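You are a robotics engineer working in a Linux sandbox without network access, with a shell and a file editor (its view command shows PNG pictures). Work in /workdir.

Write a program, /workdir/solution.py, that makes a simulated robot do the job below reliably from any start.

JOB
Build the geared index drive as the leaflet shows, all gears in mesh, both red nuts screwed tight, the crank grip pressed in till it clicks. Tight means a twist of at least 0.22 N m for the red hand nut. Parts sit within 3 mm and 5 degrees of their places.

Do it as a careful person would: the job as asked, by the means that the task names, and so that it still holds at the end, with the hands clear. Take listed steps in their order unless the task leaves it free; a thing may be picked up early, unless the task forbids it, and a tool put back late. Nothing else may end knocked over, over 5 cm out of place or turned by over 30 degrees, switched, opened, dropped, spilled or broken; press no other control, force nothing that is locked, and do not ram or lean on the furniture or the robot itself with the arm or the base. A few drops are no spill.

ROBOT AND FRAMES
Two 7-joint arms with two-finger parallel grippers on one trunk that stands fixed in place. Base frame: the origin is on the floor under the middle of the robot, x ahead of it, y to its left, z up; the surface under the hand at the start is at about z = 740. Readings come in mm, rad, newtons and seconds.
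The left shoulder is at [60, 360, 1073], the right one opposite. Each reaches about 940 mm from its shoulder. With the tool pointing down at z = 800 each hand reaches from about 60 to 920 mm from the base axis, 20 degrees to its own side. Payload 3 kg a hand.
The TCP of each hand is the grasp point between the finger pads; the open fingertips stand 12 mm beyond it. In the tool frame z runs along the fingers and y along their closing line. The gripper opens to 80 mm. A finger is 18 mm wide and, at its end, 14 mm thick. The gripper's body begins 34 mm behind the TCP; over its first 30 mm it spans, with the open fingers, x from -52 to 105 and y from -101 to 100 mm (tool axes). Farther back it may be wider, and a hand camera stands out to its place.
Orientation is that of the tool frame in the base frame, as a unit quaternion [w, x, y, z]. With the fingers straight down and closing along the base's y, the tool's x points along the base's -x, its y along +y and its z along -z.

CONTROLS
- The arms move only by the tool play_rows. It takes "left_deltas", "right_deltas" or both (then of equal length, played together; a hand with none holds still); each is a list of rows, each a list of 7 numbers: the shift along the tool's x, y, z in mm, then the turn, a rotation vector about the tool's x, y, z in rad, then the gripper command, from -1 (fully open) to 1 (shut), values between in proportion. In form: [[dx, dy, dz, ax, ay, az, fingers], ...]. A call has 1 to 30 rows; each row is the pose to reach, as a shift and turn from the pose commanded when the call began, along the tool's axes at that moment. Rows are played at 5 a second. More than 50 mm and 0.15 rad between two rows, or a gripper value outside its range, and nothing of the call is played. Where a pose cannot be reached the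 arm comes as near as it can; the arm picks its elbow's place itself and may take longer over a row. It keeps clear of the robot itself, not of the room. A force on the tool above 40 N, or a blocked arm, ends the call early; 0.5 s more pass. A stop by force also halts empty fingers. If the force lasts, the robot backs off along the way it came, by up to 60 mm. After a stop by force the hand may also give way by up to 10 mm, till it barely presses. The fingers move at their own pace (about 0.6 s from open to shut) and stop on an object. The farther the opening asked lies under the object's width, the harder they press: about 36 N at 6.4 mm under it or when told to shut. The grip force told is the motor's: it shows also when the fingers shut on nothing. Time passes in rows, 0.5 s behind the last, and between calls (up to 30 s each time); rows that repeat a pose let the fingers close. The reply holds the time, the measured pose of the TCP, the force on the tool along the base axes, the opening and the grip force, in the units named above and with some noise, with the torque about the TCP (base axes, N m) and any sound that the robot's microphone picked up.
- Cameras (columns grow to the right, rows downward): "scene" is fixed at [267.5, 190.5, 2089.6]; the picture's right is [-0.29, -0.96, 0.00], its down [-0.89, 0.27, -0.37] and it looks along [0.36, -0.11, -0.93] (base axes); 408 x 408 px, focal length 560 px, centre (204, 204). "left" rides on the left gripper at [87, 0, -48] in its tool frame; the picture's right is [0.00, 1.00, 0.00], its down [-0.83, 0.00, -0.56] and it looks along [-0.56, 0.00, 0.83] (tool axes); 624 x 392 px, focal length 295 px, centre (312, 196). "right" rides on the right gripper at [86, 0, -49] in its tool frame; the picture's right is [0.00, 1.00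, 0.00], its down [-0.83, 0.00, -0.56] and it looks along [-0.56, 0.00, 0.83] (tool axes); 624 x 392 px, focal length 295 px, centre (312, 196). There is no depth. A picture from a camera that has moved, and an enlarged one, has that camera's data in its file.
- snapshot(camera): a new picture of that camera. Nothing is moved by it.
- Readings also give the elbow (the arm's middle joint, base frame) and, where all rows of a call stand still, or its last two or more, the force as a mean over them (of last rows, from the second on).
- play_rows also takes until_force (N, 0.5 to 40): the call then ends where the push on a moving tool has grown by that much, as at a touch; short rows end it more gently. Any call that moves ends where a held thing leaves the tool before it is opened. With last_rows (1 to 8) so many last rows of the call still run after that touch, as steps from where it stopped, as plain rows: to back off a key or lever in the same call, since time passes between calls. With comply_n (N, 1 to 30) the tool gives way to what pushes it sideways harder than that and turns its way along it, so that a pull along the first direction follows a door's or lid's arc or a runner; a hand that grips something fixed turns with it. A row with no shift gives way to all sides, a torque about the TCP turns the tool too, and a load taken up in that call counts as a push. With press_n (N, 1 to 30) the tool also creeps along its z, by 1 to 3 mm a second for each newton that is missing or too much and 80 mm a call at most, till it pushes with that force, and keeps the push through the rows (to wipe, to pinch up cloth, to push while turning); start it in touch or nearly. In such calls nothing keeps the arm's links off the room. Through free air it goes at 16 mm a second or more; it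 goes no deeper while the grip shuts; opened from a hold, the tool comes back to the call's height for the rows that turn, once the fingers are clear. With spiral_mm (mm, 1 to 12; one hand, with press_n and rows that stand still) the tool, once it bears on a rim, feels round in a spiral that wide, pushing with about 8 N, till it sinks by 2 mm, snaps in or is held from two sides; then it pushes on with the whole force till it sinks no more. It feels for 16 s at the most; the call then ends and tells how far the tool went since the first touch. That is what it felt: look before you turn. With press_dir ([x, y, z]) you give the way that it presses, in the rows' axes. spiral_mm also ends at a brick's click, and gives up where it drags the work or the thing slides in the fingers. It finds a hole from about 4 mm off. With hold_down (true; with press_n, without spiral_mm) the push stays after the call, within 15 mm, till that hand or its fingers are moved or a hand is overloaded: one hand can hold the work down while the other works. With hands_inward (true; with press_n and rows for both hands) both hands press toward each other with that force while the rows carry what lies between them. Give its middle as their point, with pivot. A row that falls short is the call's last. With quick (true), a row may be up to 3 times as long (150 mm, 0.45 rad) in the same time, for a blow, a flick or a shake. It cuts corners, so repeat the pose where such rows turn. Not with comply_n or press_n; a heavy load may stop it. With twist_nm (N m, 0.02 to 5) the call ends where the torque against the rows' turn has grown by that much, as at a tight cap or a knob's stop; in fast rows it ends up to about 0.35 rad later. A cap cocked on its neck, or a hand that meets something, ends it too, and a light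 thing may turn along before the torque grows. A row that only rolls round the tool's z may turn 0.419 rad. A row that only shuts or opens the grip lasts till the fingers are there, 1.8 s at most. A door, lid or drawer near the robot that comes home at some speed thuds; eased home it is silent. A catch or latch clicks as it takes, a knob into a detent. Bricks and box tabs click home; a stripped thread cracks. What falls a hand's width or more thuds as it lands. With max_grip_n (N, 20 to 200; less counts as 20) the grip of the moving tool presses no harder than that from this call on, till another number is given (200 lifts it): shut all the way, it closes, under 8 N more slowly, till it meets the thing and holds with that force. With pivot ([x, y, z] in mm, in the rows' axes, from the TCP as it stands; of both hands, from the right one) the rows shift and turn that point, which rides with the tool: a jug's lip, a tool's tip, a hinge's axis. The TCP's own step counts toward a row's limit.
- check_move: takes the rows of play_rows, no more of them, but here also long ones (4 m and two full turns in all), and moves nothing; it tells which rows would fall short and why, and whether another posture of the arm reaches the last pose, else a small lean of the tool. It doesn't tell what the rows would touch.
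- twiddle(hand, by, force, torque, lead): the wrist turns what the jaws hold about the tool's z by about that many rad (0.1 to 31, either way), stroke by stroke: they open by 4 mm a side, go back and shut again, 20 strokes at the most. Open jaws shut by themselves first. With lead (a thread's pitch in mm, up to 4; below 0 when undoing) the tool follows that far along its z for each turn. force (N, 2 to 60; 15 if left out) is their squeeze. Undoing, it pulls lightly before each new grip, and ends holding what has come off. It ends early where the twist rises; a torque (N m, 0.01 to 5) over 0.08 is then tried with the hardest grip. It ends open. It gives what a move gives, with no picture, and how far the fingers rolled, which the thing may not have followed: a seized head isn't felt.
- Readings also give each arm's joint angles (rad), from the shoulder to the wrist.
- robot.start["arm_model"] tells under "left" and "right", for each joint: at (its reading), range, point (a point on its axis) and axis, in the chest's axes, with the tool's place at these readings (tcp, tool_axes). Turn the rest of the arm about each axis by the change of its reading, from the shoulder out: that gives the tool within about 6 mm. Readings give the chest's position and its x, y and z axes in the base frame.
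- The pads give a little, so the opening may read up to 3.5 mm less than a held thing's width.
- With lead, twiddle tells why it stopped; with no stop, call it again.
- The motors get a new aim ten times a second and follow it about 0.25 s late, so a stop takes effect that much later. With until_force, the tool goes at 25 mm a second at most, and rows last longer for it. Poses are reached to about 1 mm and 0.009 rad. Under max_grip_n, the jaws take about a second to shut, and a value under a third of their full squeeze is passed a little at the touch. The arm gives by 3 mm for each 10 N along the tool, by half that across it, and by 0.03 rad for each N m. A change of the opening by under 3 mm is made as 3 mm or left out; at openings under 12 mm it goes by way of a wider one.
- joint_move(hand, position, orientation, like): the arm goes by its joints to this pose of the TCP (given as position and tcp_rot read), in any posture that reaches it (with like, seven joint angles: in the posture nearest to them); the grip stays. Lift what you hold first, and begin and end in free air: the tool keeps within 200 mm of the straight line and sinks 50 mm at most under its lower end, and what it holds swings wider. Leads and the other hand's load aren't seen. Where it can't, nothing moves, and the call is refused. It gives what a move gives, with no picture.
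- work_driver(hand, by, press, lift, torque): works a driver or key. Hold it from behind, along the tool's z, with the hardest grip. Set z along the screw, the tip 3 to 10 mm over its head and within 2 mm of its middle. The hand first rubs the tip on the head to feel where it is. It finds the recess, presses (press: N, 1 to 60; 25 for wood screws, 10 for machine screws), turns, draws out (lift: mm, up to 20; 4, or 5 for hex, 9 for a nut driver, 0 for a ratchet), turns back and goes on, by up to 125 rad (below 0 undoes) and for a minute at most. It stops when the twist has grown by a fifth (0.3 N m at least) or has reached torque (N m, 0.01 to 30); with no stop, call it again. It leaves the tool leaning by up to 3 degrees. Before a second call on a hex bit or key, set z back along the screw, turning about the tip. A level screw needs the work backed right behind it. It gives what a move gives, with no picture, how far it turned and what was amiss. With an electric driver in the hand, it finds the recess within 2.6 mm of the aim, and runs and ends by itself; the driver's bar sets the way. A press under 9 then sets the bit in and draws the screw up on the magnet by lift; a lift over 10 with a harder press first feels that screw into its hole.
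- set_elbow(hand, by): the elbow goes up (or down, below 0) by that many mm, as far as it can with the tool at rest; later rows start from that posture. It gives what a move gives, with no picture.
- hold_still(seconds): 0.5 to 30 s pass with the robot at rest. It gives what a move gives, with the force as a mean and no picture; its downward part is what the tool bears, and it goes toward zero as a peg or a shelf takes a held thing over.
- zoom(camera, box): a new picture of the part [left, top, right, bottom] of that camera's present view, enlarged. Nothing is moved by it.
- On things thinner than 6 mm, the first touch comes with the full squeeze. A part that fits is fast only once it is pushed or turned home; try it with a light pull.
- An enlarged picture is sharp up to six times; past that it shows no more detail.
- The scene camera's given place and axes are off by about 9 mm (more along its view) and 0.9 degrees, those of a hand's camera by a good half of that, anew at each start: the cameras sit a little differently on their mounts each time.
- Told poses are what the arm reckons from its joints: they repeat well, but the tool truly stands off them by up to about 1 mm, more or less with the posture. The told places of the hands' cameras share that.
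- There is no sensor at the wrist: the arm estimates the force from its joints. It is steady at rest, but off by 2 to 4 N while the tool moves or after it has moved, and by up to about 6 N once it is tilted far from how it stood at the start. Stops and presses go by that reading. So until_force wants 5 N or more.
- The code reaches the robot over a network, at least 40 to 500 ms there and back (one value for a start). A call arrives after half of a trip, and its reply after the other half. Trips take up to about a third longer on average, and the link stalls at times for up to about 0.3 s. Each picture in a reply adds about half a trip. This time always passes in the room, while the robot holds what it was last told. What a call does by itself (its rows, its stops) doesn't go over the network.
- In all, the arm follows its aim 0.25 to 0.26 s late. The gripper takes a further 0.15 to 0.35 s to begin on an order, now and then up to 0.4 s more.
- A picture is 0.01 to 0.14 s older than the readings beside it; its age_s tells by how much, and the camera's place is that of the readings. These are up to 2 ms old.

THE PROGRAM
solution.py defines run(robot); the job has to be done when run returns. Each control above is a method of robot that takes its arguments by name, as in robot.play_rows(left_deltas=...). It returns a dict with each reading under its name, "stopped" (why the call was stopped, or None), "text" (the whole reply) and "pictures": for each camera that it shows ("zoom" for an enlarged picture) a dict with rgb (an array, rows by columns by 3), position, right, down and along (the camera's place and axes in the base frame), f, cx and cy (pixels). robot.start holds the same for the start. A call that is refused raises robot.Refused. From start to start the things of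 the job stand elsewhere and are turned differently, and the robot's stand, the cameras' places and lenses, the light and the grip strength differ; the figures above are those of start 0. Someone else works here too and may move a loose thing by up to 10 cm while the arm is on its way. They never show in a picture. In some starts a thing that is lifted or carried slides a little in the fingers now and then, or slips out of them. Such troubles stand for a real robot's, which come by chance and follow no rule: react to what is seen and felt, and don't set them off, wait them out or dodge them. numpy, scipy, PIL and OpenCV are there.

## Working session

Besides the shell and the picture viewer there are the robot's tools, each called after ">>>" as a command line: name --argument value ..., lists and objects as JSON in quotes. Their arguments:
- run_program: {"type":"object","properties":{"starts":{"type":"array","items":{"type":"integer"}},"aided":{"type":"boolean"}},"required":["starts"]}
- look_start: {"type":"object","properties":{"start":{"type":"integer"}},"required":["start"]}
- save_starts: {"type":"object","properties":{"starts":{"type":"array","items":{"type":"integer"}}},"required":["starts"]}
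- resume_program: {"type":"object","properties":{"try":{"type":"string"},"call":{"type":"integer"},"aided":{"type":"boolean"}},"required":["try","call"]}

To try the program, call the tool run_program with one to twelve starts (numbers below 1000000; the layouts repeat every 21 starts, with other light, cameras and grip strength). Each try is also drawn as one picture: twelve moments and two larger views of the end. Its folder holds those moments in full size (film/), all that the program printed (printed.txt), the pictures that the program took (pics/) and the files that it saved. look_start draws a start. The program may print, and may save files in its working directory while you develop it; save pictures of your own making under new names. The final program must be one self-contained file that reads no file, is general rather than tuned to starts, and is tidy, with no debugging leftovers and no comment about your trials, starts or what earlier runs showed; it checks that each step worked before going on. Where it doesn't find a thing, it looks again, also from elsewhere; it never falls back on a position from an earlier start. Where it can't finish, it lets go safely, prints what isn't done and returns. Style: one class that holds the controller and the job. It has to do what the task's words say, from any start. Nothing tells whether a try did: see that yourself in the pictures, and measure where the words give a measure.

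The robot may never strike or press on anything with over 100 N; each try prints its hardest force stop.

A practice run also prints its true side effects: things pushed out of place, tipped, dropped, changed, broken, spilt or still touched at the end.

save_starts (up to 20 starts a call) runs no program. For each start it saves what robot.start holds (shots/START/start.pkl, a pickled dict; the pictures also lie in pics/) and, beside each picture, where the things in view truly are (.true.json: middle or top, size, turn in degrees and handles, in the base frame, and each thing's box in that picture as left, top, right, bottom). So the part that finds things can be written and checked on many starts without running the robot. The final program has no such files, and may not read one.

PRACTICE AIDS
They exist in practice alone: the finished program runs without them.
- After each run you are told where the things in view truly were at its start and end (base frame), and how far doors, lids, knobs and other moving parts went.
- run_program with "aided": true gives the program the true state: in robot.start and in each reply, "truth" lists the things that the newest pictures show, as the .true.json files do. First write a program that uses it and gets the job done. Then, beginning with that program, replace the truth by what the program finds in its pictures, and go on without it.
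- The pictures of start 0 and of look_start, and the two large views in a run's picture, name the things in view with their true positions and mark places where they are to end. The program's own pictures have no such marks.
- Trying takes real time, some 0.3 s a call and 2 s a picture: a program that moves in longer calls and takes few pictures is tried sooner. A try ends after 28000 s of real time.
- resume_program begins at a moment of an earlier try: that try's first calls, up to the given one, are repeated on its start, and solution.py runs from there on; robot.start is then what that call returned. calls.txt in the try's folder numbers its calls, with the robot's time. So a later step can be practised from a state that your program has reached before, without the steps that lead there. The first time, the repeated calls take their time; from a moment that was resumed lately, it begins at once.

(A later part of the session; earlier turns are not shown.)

```bash
cd /workdir && sed -n 1,470p job.py
```

```text
# ---------------------------------------------------------------- the hand

SIDE = {"left": 1, "right": -1}
UP = np.array([0.0, 0, 1])
FINGERS_DOWN = np.diag([-1.0, 1, -1, 1])
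FINGERTIP = 12.0
MOST_TILT = np.radians(55)
SLIDE_OPENING = 24.0
THREAD_PITCH = 1.25
NUT_TORQUE = 0.35
VIEW_SPOTS = {"left": ((-190, 0), (50, 60), (60, 280), (-70, 290), (-190, 290)),
              "right": ((50, -280), (-70, -320), (-190, -320))}


def tool_pose(at, yaw, tilt=0.0):
    """Fingers down, leaning by tilt away from the camera's side; at yaw 0 the camera is on the robot's side."""
    return flat(*at, yaw) @ frame(turn=(0, -tilt, 0)) @ FINGERS_DOWN


def raised(pose, by, up=UP):
    return frame(by * up) @ pose


def leans(pose):
    return lean_of(pose) > 0.005


def heading(tool):
    return np.arctan2(-tool[0, 1], tool[1, 1])


def finger_solids(opening):
    """The fingers, a little oversize, as they hide things from the camera."""
    return [prism(oblong(width, thick, (0, side * (opening / 2 + middle))), low, high)
            for side in (1, -1) for width, thick, middle, low, high in ((21, 16, 8.5, -7, 13.5), (25, 22, 18, -40, -5))]


def hand_boxes(opening):
    """The hand as boxes (middle, half size) in the tool frame; the first two are the pads, short of their tips."""
    pads = [((0, side * (opening / 2 + 7.5), 1.5), (9.5, 7.5, 7.5)) for side in (1, -1)]
    shanks = [((0, side * (opening / 2 + 17.5), -20), (11, 9.5, 14)) for side in (1, -1)]
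    return np.array(pads + shanks + [((0, 0, -87), (22, 103, 53)), ((-37, 0, -64), (16, 17, 20)),
                                     ((67, 0, -74), (46, 15, 27)), ((0, 0, -180), (48, 48, 80))])


def box_gap(points, pose, boxes):
    """Least distance from world points to boxes that stand in the frame pose."""
    local = apply(inverse(pose), points)
    local = local[np.all(np.abs(local) < np.max(np.abs(boxes[:, 0]) + boxes[:, 1], axis=0) + 40, axis=1)]
    outside = np.abs(local[:, None] - boxes[:, 0]) - boxes[:, 1]
    return np.min(norm(outside.clip(0, None)) + outside.max(-1).clip(None, 0), initial=40)


def lowest(pose, boxes):
    return np.min(apply(pose, boxes[:, 0])[:, 2] - boxes[:, 1] @ np.abs(pose[2, :3]))


def bounds(sort):
    low, high = sort.cloud.min(0), sort.cloud.max(0)
    return np.array([[(low + high) / 2, (high - low) / 2]])


def hold_pose(way, angle, tilt=0):
    """The tool in a part's frame for one way of grasping it; the more degrees of tilt, the deeper the pads' corner."""
    if abs(tilt) > 100:
        return frame((0, 0, 2 * way.middle), (np.pi, 0, 0)) @ hold_pose(way, -angle, np.copysign(180, tilt) - tilt)
    side = np.copysign(1, tilt)
    corner = tool_pose((-side * max(9 - abs(tilt) / 5, -6), 0, way.floor), 0, np.radians(tilt))
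    return flat(0, 0, 0, angle - np.pi / 2) @ corner @ frame((-side * 9, 0, -FINGERTIP))


def rim_holds(sort):
    """Holds of a big gear by the tips of two teeth, with the fingers pointing toward its middle."""
    spread = (3 if sort is MIDDLE_GEAR else 2.5) * sort.pitch
    width, depth = 2 * sort.radius * np.sin(spread) + 1.5, sort.radius * np.cos(spread + sort.pitch) + 3.5
    for angle, tilt, turn in product(spread + np.arange(0, 6.28, sort.pitch), range(36, 145, 4), (0, np.pi)):
        slant = np.cos(np.radians(tilt))
        tips = flat(0, 0, 0, angle) @ tool_pose((-depth - 9 * abs(slant), 0, 6 - 5 * slant), 0, np.radians(tilt))
        yield tips @ frame((0, 0, -FINGERTIP), (0, 0, turn)), width, tilt, 6


def holds_at(sort, pose, most_tilt):
    """The holds worth trying on a part at this pose, as (tool in the part's frame, width, tilt, weakness)."""
    tilts = [0] + [side * t for t in (12, 17, 22, 26, 30, 34, *range(38, 180, 8)) for side in (1, -1) if t <= most_tilt]
    level, holds = np.arctan2(pose[2, 0], -pose[2, 1]), []
    for rank, way in enumerate(sort.grasps):
        angles, shallows = way.angles, [0]
        if leans(pose):
            angles = np.r_[angles, [level, level + np.pi] * (len(angles) > 4)]
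            angles = angles[np.abs(pose[2, :2] @ [np.cos(angles), np.sin(angles)]) < (0.2 if len(angles) > 4 else 0.45)]
            shallows = np.linspace(0, min(5, way.middle - way.floor), 3)
        holds += [(hold_pose(way, angle, tilt) @ frame((0, 0, -by)), way.width, tilt, 2 * rank + by)
                  for angle, tilt, by in product(angles, tilts, shallows)]
    if sort.name in BIG_GEARS and lean_of(pose) > 0.3 and most_tilt > 90:
        holds += [hold for hold in rim_holds(sort) if abs((pose @ hold[0])[2, 1]) < 0.2]
    elif abs(pose[2, 2]) < 0.15 and most_tilt > 90 and sort is not BRIDGE:
        for turn, tilt, aside in product((0, np.pi), (0, 0.35, -0.35, -0.7), (0, 5, -5)):
            by_ends = tool_pose(apply(pose, sort.middle), np.arctan2(-pose[0, 2], pose[1, 2]) + turn, tilt)
            holds.append((inverse(pose) @ by_ends @ frame((aside, 0, -6 - 4 * abs(tilt))), sort.height, 90, 9 + abs(aside)))
    return [hold for hold in holds if (pose @ hold[0])[2, 2] < -np.cos(MOST_TILT)]


def set_down(sort, hold, opening):
    """How best to let go of a part held like this: the cost, its pose then and the pose it settles in, over the origin."""
    def grounded(pose):
        return raised(pose, -np.min(apply(pose, sort.cloud)[:, 2]))

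    if abs(hold[2, 1]) > 0.7:
        pose = grounded(FINGERS_DOWN @ inverse(hold))
        return SimpleNamespace(cost=60, pose=pose, settled=pose)
    rights, *lies = RESTING.get(sort.name, (35,))
    rests = [(lean, 0) for lean in range(0, rights + 1, 2)] + list(product(range(-12, 17, 4), lies))
    options = []
    for (off, rest), side in product(rests, (1, -1)):
        pose, settled = (grounded(frame(turn=np.radians(side * lean) * hold[:3, 1])) for lean in (rest + off, rest))
        drop = max(0, 4 - lowest(pose @ hold, hand_boxes(opening)))
        if drop < 4 and (pose @ hold)[2, 2] < -np.cos(MOST_TILT):
            cost = abs(off) / 3 + 3 * drop + (30 + rest / 3 if rest else 100 * (sort is GRIP))
            foot = sort.cloud[apply(pose, sort.cloud)[:, 2] < 0.3].mean(0)
            pose = frame((*(apply(settled, foot) - apply(pose, foot))[:2], drop)) @ pose
            options.append(SimpleNamespace(cost=cost, pose=pose, settled=settled))
    return min(options, key=lambda option: option.cost, default=None)


def fit_held(view, sort, pose, rock=0.01):
    """Refine the pose of a part between the pads, which leave it free to slide and swivel."""
    pads = view.tool @ frame((0, 0, 6))
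    hold = inverse(pads) @ pose

    def model(change, _=None):
        return pads @ frame(change[:3], change[3:]) @ hold

    spread = (2, 0.7, 2, rock, 0.06, 0.04 if sort.folds else 0.001)
    change, share = fit_edges([view], sort.solids, model, spread, (3, 2, 1, 0.6, 0.4))
    return model(change), share


def slipped_poses(view, sort, hold):
    """Likely poses of a part that has slid, swivelled or turned in the fingers."""
    pads = frame((0, 0, 6))
    swivels = np.linspace(-1, 1, 21) * min(0.7, 14 / sort.radius)
    turns = np.linspace(-1, 1, 11) * min(0.35, 10 / sort.radius) if sort.folds else [0]
    poses = [view.tool @ pads @ frame(turn=(0, a, 0)) @ inverse(pads) @ hold @ flat(0, 0, 0, b)
             for a, b in product(swivels, turns)]
    shifts = np.array(list(product(range(-11, 12), [0], range(-5, 13)))) @ view.tool[:3, :3].T
    return likely_poses(view, sort.solids, poses, shifts, 8)


# ---------------------------------------------------------------- the job

class Builder:
    """Finds the kit with the hand cameras and builds the drive in the leaflet's order."""

    def __init__(self, robot):
        self.robot = robot
        self.state = dict(robot.start)
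        self.jaw = {hand: 80.0 for hand in SIDE}
        self.mount = {hand: np.eye(4) for hand in SIDE}
        self.cameras = {hand: make_view(robot.start["pictures"][hand]) for hand in SIDE}
        self.lens = {hand: inverse(self.tool(hand)) @ self.cameras[hand].told for hand in SIDE}
        self.looks = {hand: 1 for hand in SIDE}
        self.at_rest = True
        self.active = "left"
        self.arms = {hand: self.measure_arm(hand) for hand in SIDE}
        self.base = None
        self.bench = None
        self.leaflet = np.zeros((0, 3))
        self.felt = np.zeros((0, 3))
        self.mishaps = []
        self.board = self.new_part(BOARD)
        middle = self.new_part(MIDDLE_GEAR, MIDDLE_AXLE, 8)
        crank = self.new_part(CRANK_GEAR, CRANK_AXLE, 8, middle)
        pinion = self.new_part(PINION, MIDDLE_AXLE, 20, middle)
        arm = self.new_part(ARM, CRANK_AXLE, 36, crank)
        self.parts = [self.new_part(WHITE_SPACER, MIDDLE_AXLE, 0), self.new_part(WHITE_SPACER, CRANK_AXLE, 0),
                      self.new_part(BLUE_SPACER, INDEX_AXLE, 0), middle, crank, pinion,
                      self.new_part(INDEX_GEAR, INDEX_AXLE, 21, pinion),
                      self.new_part(PILLAR, LEFT_STUD, 0), self.new_part(PILLAR, RIGHT_STUD, 0),
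                      self.new_part(BRIDGE, (3, 20, 72), 45),
                      self.new_part(NUT, LEFT_STUD, 57), self.new_part(NUT, RIGHT_STUD, 57),
                      arm, self.new_part(GRIP, CRANK_AXLE, 38, arm)]

    @staticmethod
    def new_part(sort, pin=None, level=0, mate=None):
        """pose is in the world while loose, in the tool while in hand, and in the base's frame once fitted."""
        return SimpleNamespace(sort=sort, pin=pin, level=level, mate=mate, pose=None, last_seen=None, doubts=[],
                               hand=None, width=0, fitted=False, done=False)

    # ------------------------------------------------------------ arms

    def call(self, control, **arguments):
        reply = getattr(self.robot, control)(**arguments)
        self.state.update(reply)
        self.at_rest = control == "hold_still"
        return reply

    def tool(self, hand):
        w, x, y, z = self.state[f"{hand}_tcp_rot"]
        return frame(self.state[f"{hand}_position"], Rotation.from_quat([x, y, z, w]).as_rotvec())

    def opening(self, hand):
        return self.state[f"{hand}_gripper_width"]

    def measure_arm(self, hand):
        model = self.state["arm_model"][hand]
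        shoulder, elbow, wrist = np.array(model["point"])[[0, 3, 4]]
        offset = np.array(model["tcp"]) - wrist
        along = abs(offset @ model["axis"][6])
        return SimpleNamespace(shoulder=self.state["chest position"] + shoulder @ np.array(self.state["chest axes"]),
                               span=norm(elbow - shoulder) + norm(wrist - elbow), along=along,
                               across=np.sqrt(offset @ offset - along ** 2), roll=model["range"][6])

    def wrist(self, hand, tool):
        """Where the middle of the wrist stands at this pose, about."""
        arm, axis = self.arms[hand], tool[:3, 2]
        flange = tool[:3, 3] - arm.along * axis
        back = arm.shoulder - flange - (arm.shoulder - flange) @ axis * axis
        return flange + arm.across * back / norm(back)

    def spare_reach(self, hand, tool):
        """How far the arm is from being stretched out at this pose."""
        return self.arms[hand].span - norm(self.wrist(hand, tool) - self.arms[hand].shoulder)

    def wrist_room(self, hand, tool):
        """How far the middle of the wrist stays from the tops of the base's pins."""
        return norm(apply(self.base, PINS) - self.wrist(hand, tool)).min()

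    def roll(self, hand, tool):
        """The last joint's angle at this pose, about, and the arm's bearing."""
        arm = self.arms[hand]
        line = tool[:3, 3] - arm.along * tool[:3, 2] - arm.shoulder
        bearing, middle = np.arctan2(line[1], line[0]), np.mean(arm.roll)
        return middle + wrap(SIDE[hand] * (heading(tool) - bearing) - middle), bearing

    def reaches(self, hand, tool, spare=8):
        low, high = self.arms[hand].roll
        return (self.spare_reach(hand, tool) > spare and low + 0.2 < self.roll(hand, tool)[0] < high - 0.1
                and tool[2, 2] < -np.cos(MOST_TILT + 0.05) and self.wrist_room(hand, tool) > 78)

    def pulled_in(self, hand, tool, spare=25):
        """The pose, slid toward the shoulder as far as it takes to reach it."""
        toward = (self.arms[hand].shoulder - tool[:3, 3]) * [1, 1, 0]
        for _ in range(80):
            if self.spare_reach(hand, tool) > spare:
                break
            tool = frame(5 * toward / norm(toward)) @ tool
        return tool

    def between(self, hand, start, goal, step, pace=1.0):
        """Poses up to goal, turning the way that the wrist allows; pace above 1 turns late, below 1 early."""
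        yaws = [bearing + SIDE[hand] * roll for roll, bearing in (self.roll(hand, start), self.roll(hand, goal))]
        first, last = (flat(0, 0, 0, -yaw) @ pose for yaw, pose in zip(yaws, (start, goal)))
        lean = turn_of(inverse(first) @ last)
        line = goal[:3, 3] - start[:3, 3]
        turn = np.hypot(yaws[1] - yaws[0], norm(lean)) * max(1, pace)
        count = int(max(norm(line) * max(1, 1 / pace) / step, turn / min(0.13, step / 200))) + 1
        poses = []
        for t in np.arange(1, count + 1) / count:
            gone, turned = (t, t ** pace) if pace >= 1 else (t ** (1 / pace), t)
            pose = flat(0, 0, 0, yaws[0] + turned * (yaws[1] - yaws[0])) @ first @ frame(turn=turned * lean)
            pose[:3, 3] = start[:3, 3] + gone * line
            poses.append(pose)
        return poses

    def play(self, hand, steps, **options):
        """Play poses given in the tool's present frame; a held thing that gets away ends the step."""
        rows = [[*map(float, step[:3, 3]), *map(float, turn_of(step)), 1 - self.jaw[hand] / 40] for step in steps]
        reply = self.call("play_rows", **{f"{hand}_deltas": rows}, **options)
        part = self.held(hand)
        if part and ("left the tool" in (reply["stopped"] or "") or self.opening(hand) < 0.8 * part.width - 2):
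            self.lose(part)
            self.set_jaws(hand, part.width + 6)
            raise RuntimeError(f"the {part.sort.name} slipped out of the fingers")
        return reply

    def bear(self, hand, steps, force, **options):
        """Play steps while pushing straight down with this force."""
        return self.play(hand, steps, press_n=force, press_dir=[float(v) for v in -self.tool(hand)[2, :3]], **options)

    def follow(self, hand, poses, **options):
        """Go through world poses; returns why the arm stopped early, if it did."""
        for i in range(0, len(poses), 22):
            back = inverse(self.tool(hand))
            reply = self.play(hand, [back @ pose for pose in poses[i:i + 22]], **options)
            if reply["stopped"]:
                return reply["stopped"]
        return None

    def move(self, hand, goal, step=40, **options):
        return self.follow(hand, self.between(hand, self.tool(hand), goal, step), **options)

    def rise(self, hand, by, step=15, **options):
        return self.move(hand, raised(self.tool(hand), by), step, **options)

    def close_in(self, hand, goal, heights, up=UP, **options):
        """Sink toward goal by way of these heights, mending the place each time; the joints stick if they go back."""
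        foot = frame(self.held(hand).pose[:3, 3] if self.held(hand) else (0, 0, 0))
        for height in heights:
            aim = raised(goal, height, up)
            askew = turn_of(inverse(aim) @ self.tool(hand))
            if norm(askew) < 0.009:
                aim = aim @ foot @ frame(turn=askew) @ inverse(foot)
            if self.move(hand, aim, 5 if options else 10, **options):
                break
            self.note("  close", height, (self.tool(hand) @ foot - goal @ foot)[:3, 3], np.degrees(turn_of(self.tool(hand) @ inverse(goal))))  #DBG

    def set_jaws(self, hand, opening):
        self.jaw[hand] = float(np.clip(opening, 0, 80))
        self.play(hand, [np.eye(4)])

    def route(self, hand, goal, step, pace, bend):
        """Poses from over the hand to over goal that stay in reach and just clear what stands between, if there are any."""
        start, cloud = self.tool(hand), self.obstacles()
        poses = [start] + self.between(hand, start, goal, step, pace)
        shifts = -bend * np.sin(np.linspace(0, np.pi, len(poses)))
        poses = [self.pulled_in(hand, frame((x, 0, 0)) @ pose, 5) for pose, x in zip(poses, shifts)]
        if bend and min(self.inland(pose[:2, 3]) for pose in poses) < 70:
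            return None
        levels = []
        for pose in poses:
            near = cloud[norm(cloud[:, :2] - pose[:2, 3]) < 270]
            floor = min(start[2, 3], goal[2, 3]) if self.held(hand) else max(pose[2, 3], self.bench_level() + 75)
            clear = (z for z in floor + np.arange(0, 260, 8) if self.gap(hand, raised(pose, z - pose[2, 3]), near) > 12)
            levels.append(next(clear, None))
            if levels[-1] is None:
                return None
        levels = np.r_[max(levels[0], start[2, 3]), levels[1:-1], max(levels[-1], goal[2, 3])]
        levels = np.minimum(np.maximum.accumulate(levels), np.maximum.accumulate(levels[::-1])[::-1])
        return [raised(pose, z - pose[2, 3]) for pose, z in zip(poses, maximum_filter1d(levels, 3))]

    def travel(self, hand, goal):
        """Go to goal, carrying no higher than need be: round the front of the pins rather than over them."""
        step, ways, routes = 44, [(1, 0), (2.5, 0), (0.4, 0)], []
        if self.held(hand):
            step, ways = 26, ways + [(1, 60), (1, 110)] * int(norm((goal - self.tool(hand))[:2, 3]) > 150)
        for pace, bend in ways:
            if route := self.route(hand, goal, step, pace, bend):
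                heights = np.array([pose[2, 3] for pose in route]) - self.bench_level()
                routes.append((heights.mean() + bend / 15 + 2 * (pace != 1), route))
                if not self.held(hand) and heights.max() < max(heights[0], heights[-1], 150) + 20:
                    break
        if not routes:
            raise RuntimeError("no clear way for the hand")
        route = min(routes, key=lambda r: r[0])[1]
        corners = [self.tool(hand), route[0], *route, route[-1], goal]
        stopped = self.follow(hand, [p for a, b in zip(corners, corners[1:]) for p in self.between(hand, a, b, step + 3)])
        if stopped or norm(self.tool(hand)[:3, 3] - goal[:3, 3]) > 8:
            self.mishaps.append((hand, goal))
            raise RuntimeError(f"the {hand} hand didn't get there ({stopped})")

    def park(self, hand):
        """Take the hand to its own side, and unwind the arm there if it has twisted."""
        place = self.arms[hand].shoulder + [590, 110 * SIDE[hand], -70]
        if norm(self.tool(hand)[:3, 3] - place) > 20:
            self.travel(hand, tool_pose(place, 0))
            posture = self.state[f"{hand}_joint angles"]
            if max(abs(posture[0]), abs(posture[2])) > 1.1:
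                self.call("joint_move", hand=hand, position=place.tolist(), orientation=[0, 0, 1, 0],
                          like=self.robot.start[f"{hand}_joint angles"])

    def take_turn(self, hand):
        """Get the other hand out of this one's way."""
        self.active = hand
        self.park("left" if hand == "right" else "right")

    # ------------------------------------------------------------ what stands where

    def bench_level(self):
        return 740.0 if self.base is None else self.base[2, 3] - BASE_HEIGHT

    def inland(self, at):
        """How far a spot is from the bench top's edge."""
        return cv2.pointPolygonTest(self.bench, (float(at[0]), float(at[1])), True)

    def held(self, hand):
        return next((part for part in self.parts if part.hand == hand), None)

    def pose_of(self, part):
        if part.hand:
            return self.tool(part.hand) @ part.pose
        return self.base @ part.pose if part.fitted else part.pose

    def lose(self, part):
        """Forget where the part is; the search for it begins where it last was."""
        at = apply(self.pose_of(part), part.sort.middle)
        part.last_seen = np.r_[at[:2], min(at[2], self.bench_level() + 35)]
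        part.pose, part.hand, part.fitted = None, None, False

    def standing(self, *but):
        """Sort and pose of each known thing that isn't in a hand."""
        but = [id(thing) for thing in but]
        things = [(p.sort, self.pose_of(p)) for p in self.parts + [self.board]
                  if p.pose is not None and not p.hand and id(p) not in but]
        return things + ([] if self.base is None or id(BASE) in but else [(BASE, self.base)])

    def loose(self, but=None):
        """The parts that lie about at a known place."""
        return [p for p in self.parts if p is not but and p.pose is not None and not (p.fitted or p.hand)]

    def obstacles(self, *but):
        return np.vstack([self.leaflet, self.felt] + [apply(pose, sort.cloud) for sort, pose in self.standing(*but)])

    def hand_gap(self, tool, opening, cloud):
        boxes = hand_boxes(opening)
        return min(box_gap(cloud, tool, boxes), lowest(tool, boxes) - self.bench_level())

    def gap(self, hand, tool, cloud):
        """Room round the hand and what it carries."""
        gap, part = self.hand_gap(tool, self.opening(hand), cloud), self.held(hand)
        if part:
            pose, boxes = tool @ part.pose, bounds(part.sort)
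            gap = min(gap, box_gap(cloud, pose, boxes), lowest(pose, boxes) - self.bench_level())
        return gap

    # ------------------------------------------------------------ looking

    def look(self, hand, points=None):
        """A view from the hand's camera: all of it, or enlarged to show these world points."""
        if not self.at_rest:
            self.call("hold_still", seconds=0.6)
        if points is None:
            picture = self.robot.snapshot(camera=hand)["pictures"][hand]
        else:
            camera = self.camera_at(hand, self.tool(hand))
            pixels = project(camera, points).clip(0, camera.size)
            half = camera.size / 2 * np.clip(np.max((np.ptp(pixels, axis=0) + 24) / camera.size), 1 / 6, 1)
            middle = np.clip((pixels.min(0) + pixels.max(0)) / 2, half, camera.size - half)
            box = [int(round(v)) for v in (*(middle - half), *(middle + half))]
            picture = self.robot.zoom(camera=hand, box=box)["pictures"]["zoom"]
        view = make_view(picture, self.mount[hand])
        self.looks[hand] += 1
        change = inverse(self.tool(hand) @ self.lens[hand]) @ view.told
        self.lens[hand] = self.lens[hand] @ frame(change[:3, 3] / self.looks[hand], turn_of(change) / self.looks[hand])
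        view.tool = view.told @ inverse(self.lens[hand])
        view.fingers = finger_solids(self.opening(hand))
        return view

    def camera_at(self, hand, tool):
        """The view that the hand would have from a pose, without its picture."""
        camera = self.cameras[hand]
        return SimpleNamespace(pose=tool @ self.lens[hand] @ self.mount[hand], f=camera.f, centre=camera.centre,
                               size=camera.size, tool=tool, fingers=finger_solids(self.opening(hand)))

    def screened(self, views, but=None):
        """Tell the views what is known to stand in them, other than the thing looked for."""
        for view in views:
            view.blockers = [(view.fingers, view.tool)] + [(sort.solids, pose) for sort, pose in self.standing(but)]
            view.blockers += [(p.sort.solids, view.tool @ p.pose) for p in self.parts if p.hand and p is not but]
        return views

    def find_base(self):
        """First rough pose of the base, before the cameras are calibrated."""
        level = self.bench_level() + BASE_HEIGHT
        for x, y, z, yaw in ((560, 100, 300, 0), (480, 250, 360, 0), (480, -50, 360, 0), (620, 100, 360, -0.6)):
            self.take_turn("left")
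            self.travel("left", tool_pose((x, y, level + z), yaw))
            views = self.screened([self.look("left")])
            fits = [self.fit_base_roughly(views, pose @ flat(0, 0, 0, turn))
                    for pose in candidates(views[0], BASE, level) for turn in (0, np.pi)]
            pose, share = max(fits, key=lambda fit: fit[1], default=(None, 0))
            self.note("base", share, pose)  #DBG
            if share > 0.7:
                self.base = flat(*pose[:2, 3], level, yaw_of(pose))
                return
        raise RuntimeError("the base wasn't found")

    @staticmethod
    def fit_base_roughly(views, pose):
```

```bash
cd /workdir && sed -n 470,900p job.py
```

```text
    def fit_base_roughly(views, pose):
        """Fit the rim to the bench top's border first, which nothing else resembles, then all edges."""
        view = views[0]
        wood = cv2.GaussianBlur(200 * np.float32(~is_bench(bench_tones(view))), (0, 0), 1.5)
        border = SimpleNamespace(**{**vars(view), "image": np.dstack([wood] * 3)})
        rim = SimpleNamespace(solids=BASE.solids[:1], middle=np.zeros(3))
        pose, _ = fit_pose([border], rim, pose, (15, 15, 10, 0.015, 0.015, 0.05), (30, 20, 12, 8, 5))
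        return fit_pose(views, BASE, pose, (3, 3, 3, 0.015, 0.015, 0.01), (5, 3, 2, 2))

    def calibrate(self, hand):
        """Find how the camera truly sits on the hand, from views of the base in differing poses."""
        self.take_turn(hand)
        aim = apply(self.base, (0, 0, 20)) - [0, 20 * (1 - SIDE[hand]), 0]
        views, seen = [], []
        for yaw, tilt in ((0, 0), (0, 22), (60, -10), (-75, 0), (-150, -28), (-150, 0), (-30, -20), (30, 10)):
            tool = tool_pose((0, 0, 0), np.radians(SIDE[hand] * yaw), np.radians(tilt))
            camera = tool @ self.lens[hand]
            self.travel(hand, self.pulled_in(hand, frame(aim - 250 * camera[:3, 2] - camera[:3, 3]) @ tool))
            view = self.screened([self.look(hand)], BASE)[0]
            pose, share = self.fit_base_roughly([view], self.base)
            self.note("calibration view", share, pose)  #DBG
            if share > 0.7:
                views.append(view)
                seen.append(inverse(view.pose) @ pose)
            if len(views) == 6:
                break
        if len(views) < 4:
            raise RuntimeError(f"the {hand} camera couldn't be calibrated")
        self.base[2, 3] = self.feel_base(hand)
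        corners = np.array(list(product((-100, 100), (-50, 50), (0, 50))))

        def misses(x):
            mount, base = frame(x[:3], x[3:6] / 100), self.base @ flat(*x[6:8], 0, x[8] / 100)
            return np.ravel([apply(v.told @ mount @ pose, corners) - apply(base, corners) for v, pose in zip(views, seen)])

        fit = least_squares(misses, np.zeros(9), loss="soft_l1", f_scale=0.5)
        self.note("mount", fit.x, np.std(fit.fun), np.abs(fit.fun).max())  #DBG
        if np.median(np.abs(fit.fun)) > 1:
            raise RuntimeError(f"the {hand} camera's views don't agree")
        self.mount[hand] = frame(fit.x[:3], fit.x[3:6] / 100)
        self.base = self.base @ flat(*fit.x[6:8], 0, fit.x[8] / 100)
        for view in views:
            view.pose = view.told @ self.mount[hand]
        return views

    def feel_base(self, hand):
        """The height of the base's top, by a light touch."""
        self.jaw[hand] = SLIDE_OPENING
        self.travel(hand, tool_pose(apply(self.base, (60, -62, FINGERTIP + 22)), yaw_of(self.base) + np.pi / 2))
        if not self.rise(hand, -40, 2, until_force=6):
            raise RuntimeError("the base wasn't felt")
        level = self.tool(hand)[2, 3] - FINGERTIP
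        self.note("felt", level, self.state[f"{hand}_contact_force"])  #DBG
        self.rise(hand, 25, 8)
        return level

    def view_from(self, hand, tool):
        """A whole view from this pose, or from as near it as the arm's reach and the leaflet allow."""
        self.take_turn(hand)
        self.jaw[hand] = 80.0
        tool = self.pulled_in(hand, tool)
        for _ in range(15):
            if box_gap(self.leaflet, tool, hand_boxes(80)) < 20:
                tool = frame((-10, 0, 0)) @ tool
        self.travel(hand, tool)
        return self.look(hand)

    def view_of(self, hand, at, distance, yaw, tilt=0.0):
        """A whole view with a world point in its middle."""
        tool = tool_pose((0, 0, 0), yaw, tilt)
        camera = tool @ self.lens[hand] @ self.mount[hand]
        return self.view_from(hand, frame(at - distance * camera[:3, 2] - camera[:3, 3]) @ tool)

    def view_side(self, hand):
        """Views of this hand's side of the bench."""
        return [self.view_from(hand, tool_pose(self.base[:3, 3] + (x, y, 215), 0)) for x, y in VIEW_SPOTS[hand]]

    def survey(self):
        """Calibrate both cameras and find the bench top, the leaflet and every part."""
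        self.find_base()
        views = self.calibrate("right")[:1] + self.view_side("right")
        views += self.calibrate("left")[:1] + self.view_side("left")
        for part in self.parts + [self.board]:
            self.spot(part, views)
        self.map_bench(views)
        for part in self.parts:
            if part.pose is not None and self.behind_leaflet(part.pose[:3, 3]):
                part.pose = None

    def ground(self, at):
        """The height of what lies under a spot: the base, the peg board or the bench top."""
        for sort, pose, top in ((BASE, self.base, 0), (BOARD, self.board.pose, BOARD_HEIGHT)):
            if pose is not None and np.all(np.abs(apply(inverse(pose), at)[:2]) < sort.face.outline.max(0)):
                return pose[2, 3] + top
        return self.bench_level()

    def behind_leaflet(self, at):
        at, wall = apply(inverse(self.base), at), apply(inverse(self.base), self.leaflet)
        wall = wall[np.abs(wall[:, 0] - at[0]) < 8]
        return len(wall) > 0 and at[1] > wall[:, 1].min()

    def sightings(self, sort, views, heights):
        """Things of this sort that stand upright on the ground in the views and aren't known yet, as (merit, pose)."""
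        taken = [pose[:3, 3] for _, pose in self.standing(BASE, self.board)]
        found = []
        for view, height in product(self.screened(views), heights):
            for merit, pose in find(view, sort, self.bench_level() + height):
                at = pose[:3, 3]
                ground = self.bench_level() + height if self.board.pose is None else self.ground(at)
                if (merit > 0.5 and abs(at[2] - ground) < 4.5 and not self.behind_leaflet(at)
                        and all(norm(other - at) > 15 for other in taken)):
                    in_socket = sort is GRIP and ground > self.bench_level()
                    found.append((merit, flat(*at[:2], ground + in_socket, yaw_of(pose))))
        return sorted(found, key=lambda f: -f[0])

    def spot(self, part, views):
        """Find a loose thing that stands upright; one that was seen before is taken to be there or near there."""
        sort, before, part.pose = part.sort, part.pose, None
        usual = BOARD_HEIGHT if sort.name in ON_BOARD else 0
        found = self.sightings(sort, views, {usual}) if before is None else []
        if before is not None:
            showing = [view for view in self.screened(views) if in_sight(view, apply(before, sort.cloud)).mean() > 0.9]
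            if showing and fit_pose(showing, sort, before, (2, 2, 0.5, 0, 0, 0.02), (3, 2, 1.5))[1] < 0.6:
                found = [(merit, pose) for merit, pose in self.sightings(sort, views, {usual, 0})
                         if merit > 0.62 and norm((pose - before)[:3, 3]) < 130]
        self.note("spot", sort.name, [(round(m, 2), p[:3, 3].round()) for m, p in found[:6]])  #DBG
        part.pose = found[0][1] if found else before

    def refresh(self, views):
        """Follow the loose things that may have been shifted since they were seen."""
        for part in [self.board] + self.loose():
            if part.pose is not None and not leans(part.pose):
                self.spot(part, views)
        return views

    def map_bench(self, views):
        """The outline of the bench top, and the leaflet as a leaning wall behind the base."""
        tops, feet = [], []
        for view in self.screened(views):
            points, pixels, inside = plan_view(view, self.bench_level(), 5.0)
            inside[inside] = in_sight(view, points[inside])
            colours = sample(bench_tones(view), pixels)
            blue = cv2.erode(np.uint8(is_bench(colours) & (colours[..., 1] - colours[..., 0] > -0.15) & inside), None)
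            tops.append(points[blue > 0, :2])
            paper = cv2.erode(np.uint8((likeness(colours, (0.17, -0.2, 0.4)) > 0.3) & inside), np.ones((2, 2)))
            feet.append(points[paper > 0])
        self.bench = cv2.convexHull(np.float32(np.vstack(tops)))
        feet = apply(inverse(self.base), np.vstack(feet))
        feet = feet[(feet[:, 1] > 140) & (np.abs(feet[:, 0]) < 400)]
        walls = []
        for x in range(-400, 400, 10):
            column = np.sort(feet[np.abs(feet[:, 0] - x) <= 5, 1])
            if len(column) > 8:
                walls += [(x, column[2] - 5 + 0.42 * z, z - BASE_HEIGHT) for z in range(0, 280, 12)]
        self.leaflet = apply(self.base, np.reshape(walls, (-1, 3)))
        self.note("leaflet", self.leaflet[::24 * 5, :2].round().tolist(), "bench", cv2.boundingRect(self.bench))  #DBG

    def hints(self, sort, views):
        """Spots where the views show something unknown that may be of this sort, the likeliest first."""
        rim = ring_samples(np.float64(self.bench[:, 0]), 20)[0]
        top = np.c_[rim, np.full(len(rim), self.bench_level())]
        spots = [apply(pose, sort.middle) for _, pose in self.sightings(sort, views, (0, BOARD_HEIGHT, BASE_HEIGHT))[:1]]
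        for view in views:
            view.signs = signs_of(view, sort, top, self.leaflet)
        return spots + [spot for spot in likely_spots(views, sort, top, 4) if all(norm(spot - s) > 12 for s in spots)]

    def identify(self, hand, part, views, spot):
        """The likeliest pose of a lost part near a spot, checked in an enlarged picture, and how sure it is."""
        sort = part.sort
        showing = [view for view in views if np.all(np.abs(project(view, spot) - view.centre) < view.size / 2)]
        if len(showing) < 2:
            return None, 0
        pose, share = find_tumbled(showing, sort, spot, self.bench_level())
        self.note("tumbled", sort.name, share, pose, "spot", spot, views=showing, sort=sort)  #DBG
        middle = apply(pose, sort.middle)
        if any(norm(apply(other, kind.middle) - middle) < 10 for kind, other in self.standing(BASE, self.board)):
            return None, 0
        if share > 0.42 and sort.name not in BROAD and in_sight(views[-1], apply(pose, sort.cloud)).mean() > 0.6:
            showing = self.screened([self.look(hand, apply(pose, sort.cloud))]) + showing
            for _ in range(2):
                pose, share = fit_any_turn(showing, sort, pose, (2, 2, 2, 0.15, 0.15, 0.15), (3, 2, 1.5, 1))
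            self.note("checked", sort.name, share, pose, views=showing, sort=sort)  #DBG
        doubts = sum(norm(middle - other) < 6 for other in part.doubts) + np.any(norm(self.leaflet - middle) < 14)
        return pose, share - 0.15 * doubts

    def look_round(self, part, at):
        """Look at a spot from three sides for a lost part, however it lies; returns whether it was found."""
        sort, hand = part.sort, "left" if at[1] > self.base[1, 3] - 110 else "right"
        views = self.refresh([self.view_of(hand, at, 260, yaw) for yaw in (-1.1, 1.1, 0)])
        best, best_share = None, 0.6
        for spot in self.hints(sort, views):
            pose, share = self.identify(hand, part, views, spot)
            if share > best_share:
                best, best_share = pose, share
            if best_share > 0.76:
                break
        if best is not None and best[2, 2] > 0 and np.ptp(sort.cloud[:, :2] @ best[2, :2]) < 3.2:
            x, y, z = apply(best, sort.middle) - sort.middle
            ground = self.ground((x, y, z))
            best = flat(x, y, ground if abs(z - ground) < 2.5 else z, yaw_of(best))
        part.pose = best
        return best is not None

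    def search(self, part):
        """Look for a lost part round where it last was, then all over the bench."""
        found = part.last_seen is not None and self.look_round(part, part.last_seen)
        if not found:
            views = self.refresh(self.view_side("left") + self.view_side("right"))
            found = any(self.look_round(part, spot) for spot in self.hints(part.sort, views))
        part.last_seen = None
        if not found:
            raise RuntimeError(f"the {part.sort.name} wasn't found")

    def relocate(self, hand, part):
        """Measure a loose part from close by; returns whether it was there."""
        views = self.screened([self.look(hand, apply(part.pose, part.sort.cloud))], part)
        tip = 0.6 / part.sort.extent * leans(part.pose)
        pose, share = fit_any_turn(views, part.sort, part.pose, (3, 3, 0.7, tip, tip, 0.05), (5, 3, 1.5, 0.8, 0.6))
        self.note("relocate", part.sort.name, share, pose, views=views, sort=part.sort)  #DBG
        if share > 0.5:
            part.pose = pose
        else:
            self.lose(part)
        return share > 0.5

    def confirm(self, hand, part):
        """Measure a loose part from close by, and see that what was planned for it still holds."""
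        seen, sort = part.pose, part.sort
        if not self.relocate(hand, part):
            raise RuntimeError(f"the {sort.name} isn't where it was seen")
        change = inverse(seen) @ part.pose
        turn = wrap(yaw_of(change), 2 * np.pi / (sort.folds or 1))
        if norm(apply(change, sort.middle) - sort.middle) > 6 or max(abs(turn), lean_of(change)) > 0.15:
            raise RuntimeError(f"the {sort.name} has moved")
        part.pose = part.pose @ flat(0, 0, 0, turn - yaw_of(change))

    def measure_hold(self, hand):
        """Measure how the part sits between the fingers; returns whether it showed."""
        part = self.held(hand)
        around = np.vstack([apply(self.tool(hand) @ frame((0, 0, z)) @ part.pose, part.sort.cloud) for z in (0, 4)])
        view = self.screened([self.look(hand, around)], part)[0]
        pose, share = fit_held(view, part.sort, view.tool @ part.pose)
        if share < 0.7:
            view = self.screened([self.look(hand, np.vstack([around + (9, 9, 0), around - 9]))], part)[0]
            fits = [fit_held(view, part.sort, guess, 0.05) for guess in slipped_poses(view, part.sort, part.pose)]
            pose, share = max([(pose, share + 0.03)] + fits, key=lambda fit: fit[1])
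        self.note("hold", part.sort.name, share, pose, "moved", (inverse(view.tool) @ pose)[:3, 3] - part.pose[:3, 3], np.degrees(turn_of(inverse(view.tool) @ pose @ inverse(part.pose))), "width", self.opening(hand), views=[view], sort=part.sort)  #DBG
        if share > 0.45:
            part.pose = inverse(view.tool) @ pose
        return share > 0.45

    def measure_base(self, hand, marks):
        """Measure the base anew with this hand, most finely at the marks (groups of world points)."""
        views = self.screened([self.look(hand)] + [self.look(hand, points) for points in marks], BASE)
        pose, share = fit_pose(views, BASE, self.base, (2, 2, 1, 0.001, 0.001, 0.005), (4, 2.5, 1.5, 1))
        if share < 0.5:
            raise RuntimeError("the base doesn't show clearly")
        pins = SimpleNamespace(solids=BASE.solids[2:], middle=BASE.middle)
        pose, pin_share = fit_pose(views, pins, pose, (0.7, 0.7, 0.4, 0.001, 0.001, 0.003), (1.5, 1, 0.6))
        self.note("base", share, pin_share, pose, views=views[::-1], sort=BASE)  #DBG
        middle = apply(inverse(self.base), np.vstack(marks).mean(0))
        self.base = flat(*apply(pose, middle), yaw_of(pose)) @ frame(-middle)
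        return views

    def measure_fitted(self, part, views, sink=0.3):
        """Measure a part on the base; returns the share of its edges that showed."""
        sort, axle, fits = part.sort, self.base @ flat(*part.pin[:2], 0), []
        droop, tip, period = (DROOP, 0.015, 2 * np.pi) if sort is ARM else (np.eye(4), 0, sort.pitch * (sort.folds > 1))
        for turn in np.arange(0, period + 0.01, 0.1):
            guess = axle @ flat(0, 0, 0, turn) @ inverse(axle) @ self.pose_of(part) @ droop
            pose, share = fit_any_turn(self.screened(views, part), sort, guess, (1.2, 1.2, sink, tip, tip, 0.05),
                                       (4, 3, 2, 1, 0.6))
            fits.append((share - 0.1 * (turn > 0), pose))
            if share > 0.7:
                break
        share, pose = max(fits, key=lambda fit: fit[0])
        self.note("fitted", part.sort.name, share, pose, "local", inverse(self.base) @ pose, len(fits), views=views[::-1], sort=part.sort)  #DBG
        if share > 0.45:
            pose = inverse(self.base) @ pose @ inverse(droop)
            part.pose = flat(*pose[:3, 3], yaw_of(pose))
        return share

    # ------------------------------------------------------------ planning

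    def seats(self, part):
        """The world poses that count as this part's place; its turn suits the gear or square that it meets."""
        sort, mate = part.sort, part.mate
        seat = flat(*part.pin[:2], part.level)
        if sort is CRANK_GEAR:
            seat = seat @ flat(0, 0, 0, np.pi / 12 - 2 * wrap(yaw_of(mate.pose), MIDDLE_GEAR.pitch))
        elif sort is INDEX_GEAR:
            seat = seat @ flat(0, 0, 0, np.pi / 30 - 0.4 * wrap(yaw_of(mate.pose), PINION.pitch))
        elif sort is PINION:
            seat = flat(*mate.pose[:2, 3], part.level, yaw_of(mate.pose))
        elif sort is ARM:
            outward = np.radians(195)
            seat = flat(*mate.pose[:2, 3], part.level, outward + wrap(yaw_of(mate.pose) - outward, np.pi / 2))
            seat = seat @ flat(13, 0, 0)
        elif sort is GRIP:
            seat = flat(*apply(mate.pose @ DROOP, (17, 0, 10))[:2], part.level, yaw_of(mate.pose))
        return [self.base @ seat @ flat(0, 0, 0, a) for a in np.arange(0, 6.28, 2 * np.pi / (sort.folds or 24))]

    @staticmethod
    def entry(part):
        """How far over its place a part is when it first meets what it goes onto."""
        return {"pinion": 32, "crank arm": 12, "crank grip": 10}.get(part.sort.name, part.pin[2] - part.level)

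    def strain(self, hand, tool, gap):
        """How awkward a pose is: little room, a stretched arm, a low or wound-up wrist, trouble there before."""
        troubles = sum(hand == which and norm((tool - other)[:2, 3]) < 35 and np.abs(tool - other)[:3, :3].max() < 0.15
                       for which, other in self.mishaps)
        return (max(0, 8 - gap) ** 2 / 4 + max(0, 30 - self.spare_reach(hand, tool)) ** 2 / 60
                + max(0, 105 - self.wrist_room(hand, tool)) / 3 + abs(self.roll(hand, tool)[0]) + 15 * troubles)

    def pickups(self, part, pose, cloud=None, most_tilt=180):
        """Every workable grasp of the part at this pose, the easiest first."""
        cloud, own = self.obstacles(part) if cloud is None else cloud, apply(pose, part.sort.cloud)
        cloud = cloud[norm(cloud[:, :2] - pose[:2, 3]) < 260 + part.sort.radius]
        approach = [frame((0, 0, z)) for z in ((2.5, -12, -28) if leans(pose) else (0,))]
        options = []
        for hand, (hold, width, tilt, weakness) in product(SIDE, holds_at(part.sort, pose, most_tilt)):
            tool = pose @ hold
            if not self.reaches(hand, tool) or lowest(tool, hand_boxes(width + 14)) < self.bench_level() + 1.5:
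                continue
            for play in (14, 7):
                opening = min(width + play, 80)
                gap = min(self.hand_gap(tool @ step, opening, cloud) for step in approach)
                if gap > 3.5:
                    break
            if gap > 1.5 and box_gap(own, tool, hand_boxes(opening)) > 1.5:
                cost = self.strain(hand, tool, gap) + abs(tilt) / 3 + (14 - play) / 4 + weakness
                options.append(SimpleNamespace(hand=hand, hold=hold, width=width, opening=opening, tilt=tilt, cost=cost))
        return sorted(options, key=lambda option: option.cost)

    def best_seat(self, part, hand, hold, width, cloud):
        """The easiest way to fit a part held like this: (cost, seat, how far short of it the hand must stop)."""
        options = []
        for seat in self.seats(part):
            tool = seat @ hold
            if not self.reaches(hand, tool, 12):
                continue
            for short in range(0, 33, 4) if part.sort.name in SLEEVES else (0,):
                gap = self.hand_gap(raised(tool, short), width + 8, cloud)
                if gap > 2.5:
                    options.append((self.strain(hand, tool, gap) + short / 3, seat, short))
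                    break
        return min(options, key=lambda option: option[0], default=None)

    def direct_plan(self, part, pose, cloud=None):
        """The best grasp at this pose from which the part can go straight to its place, if there is one."""
        if part.mate and not part.mate.fitted:
            return None
        options = self.pickups(part, pose, cloud, {"bridge": 0, "crank grip": 55}.get(part.sort.name, 12))
        cloud, best, known = self.obstacles(part), None, {}
        cloud = cloud[norm(cloud[:, :2] - self.base[:2, 3]) < 330]
        for option in options:
            if best and option.cost > best[0]:
                break
            turn = round(wrap(heading(option.hold) + 0.01, 2 * np.pi / (part.sort.folds or 24)), 2)
            key = option.hand, option.tilt, option.width, turn
            if key not in known:
                known[key] = self.best_seat(part, option.hand, option.hold, option.width, cloud)
            if known[key] and (best is None or option.cost + known[key][0] < best[0]):
                best = option.cost + known[key][0], option
        return best

    def ferry_plan(self, part, pose, cloud=None):
        """The best grasp at this pose for setting the part down elsewhere and more upright, if there is one."""
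        best = None
        for option in self.pickups(part, pose, cloud):
            if best and option.cost > best[0]:
                break
            rest = set_down(part.sort, option.hold, option.opening)
            if rest and (best is None or option.cost + rest.cost < best[0]):
                best = option.cost + rest.cost, option
        return best

    def rest_for(self, hand):
        """A free pose on the bench where the hand can put its part, and from where the part is best taken again."""
        part, opening, cloud = self.held(hand), self.opening(hand) + 10, self.obstacles()
        hold, low = inverse(part.pose), cloud[cloud[:, 2] < self.bench_level() + 60]
        rest, options = set_down(part.sort, hold, opening), []
        spots = sorted(product(range(-230, 80, 25), range(-540, 560, 40)), key=lambda s: np.hypot(s[0] + 160, s[1] + 50))
        for at in self.base[:2, 3] + spots if rest else ():
            if min(norm(low[:, :2] - at).min(), self.inland(at)) < np.clip(part.sort.radius + 10, 35, 60):
                continue
            places = []
            for yaw in np.radians(np.arange(0, 360, 15)):
                place = flat(*at, self.bench_level(), yaw + yaw_of(self.base))
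                tool = place @ rest.pose @ hold
                room = min(box_gap(low, place @ pose, bounds(part.sort)) for pose in (rest.pose, rest.settled))
                if self.reaches(hand, tool, 20) and room > (3 if part.sort.name in BROAD else 18):
                    gap = self.hand_gap(tool, opening, cloud)
                    if gap > 2:
                        places.append((self.strain(hand, tool, gap) + max(0, 18 - room), place))
            for cost, place in sorted(places, key=lambda p: p[0])[:6:2]:
                pose = place @ rest.settled
                plan = self.direct_plan(part, pose) or leans(pose) and self.ferry_plan(part, pose)
                options.append((cost + (plan[0] if plan else 1000), place @ rest.pose))
            if sum(cost < 1000 for cost, _ in options) >= 3 or len(options) > 45:
                break
        if not options:
            raise RuntimeError(f"no free place to put the {part.sort.name}")
        return min(options, key=lambda option: option[0])[1]

    # ------------------------------------------------------------ handling

    def pick(self, part, option):
        """Look at the part from just over it, take it, and lift it clear."""
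        hand = option.hand
        self.take_turn(hand)
        self.jaw[hand] = float(option.opening)
        over = 28 + max(0, FINGERTIP - 10 - apply(inverse(option.hold), part.sort.cloud)[:, 2].min())
        up = -(part.pose @ option.hold)[:3, 2] if leans(part.pose) else UP
        self.travel(hand, raised(part.pose @ option.hold, over, up))
        self.confirm(hand, part)
        goal = part.pose @ option.hold
        self.move(hand, raised(goal, over - 8, up), 15)
        self.close_in(hand, goal, (10, 3), up, until_force=9)
        short = (self.tool(hand)[:3, 3] - goal[:3, 3]) @ up
        if short < 5.5:
            if self.move(hand, raised(self.tool(hand), -short, up), 1.5, until_force=6):
                self.rise(hand, 3)
            self.set_jaws(hand, 0)
        self.note("gripped", short, self.opening(hand), self.state[f"{hand}_finger_force"], self.state[f"{hand}_contact_force"])  #DBG
        if not -5 < self.opening(hand) - option.width < 4:
            self.lose(part)
            self.mishaps.append((hand, goal))
            self.set_jaws(hand, option.opening)
            self.move(hand, raised(self.tool(hand), over, up), 15)
            raise RuntimeError(f"the grasp of the {part.sort.name} failed")
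```

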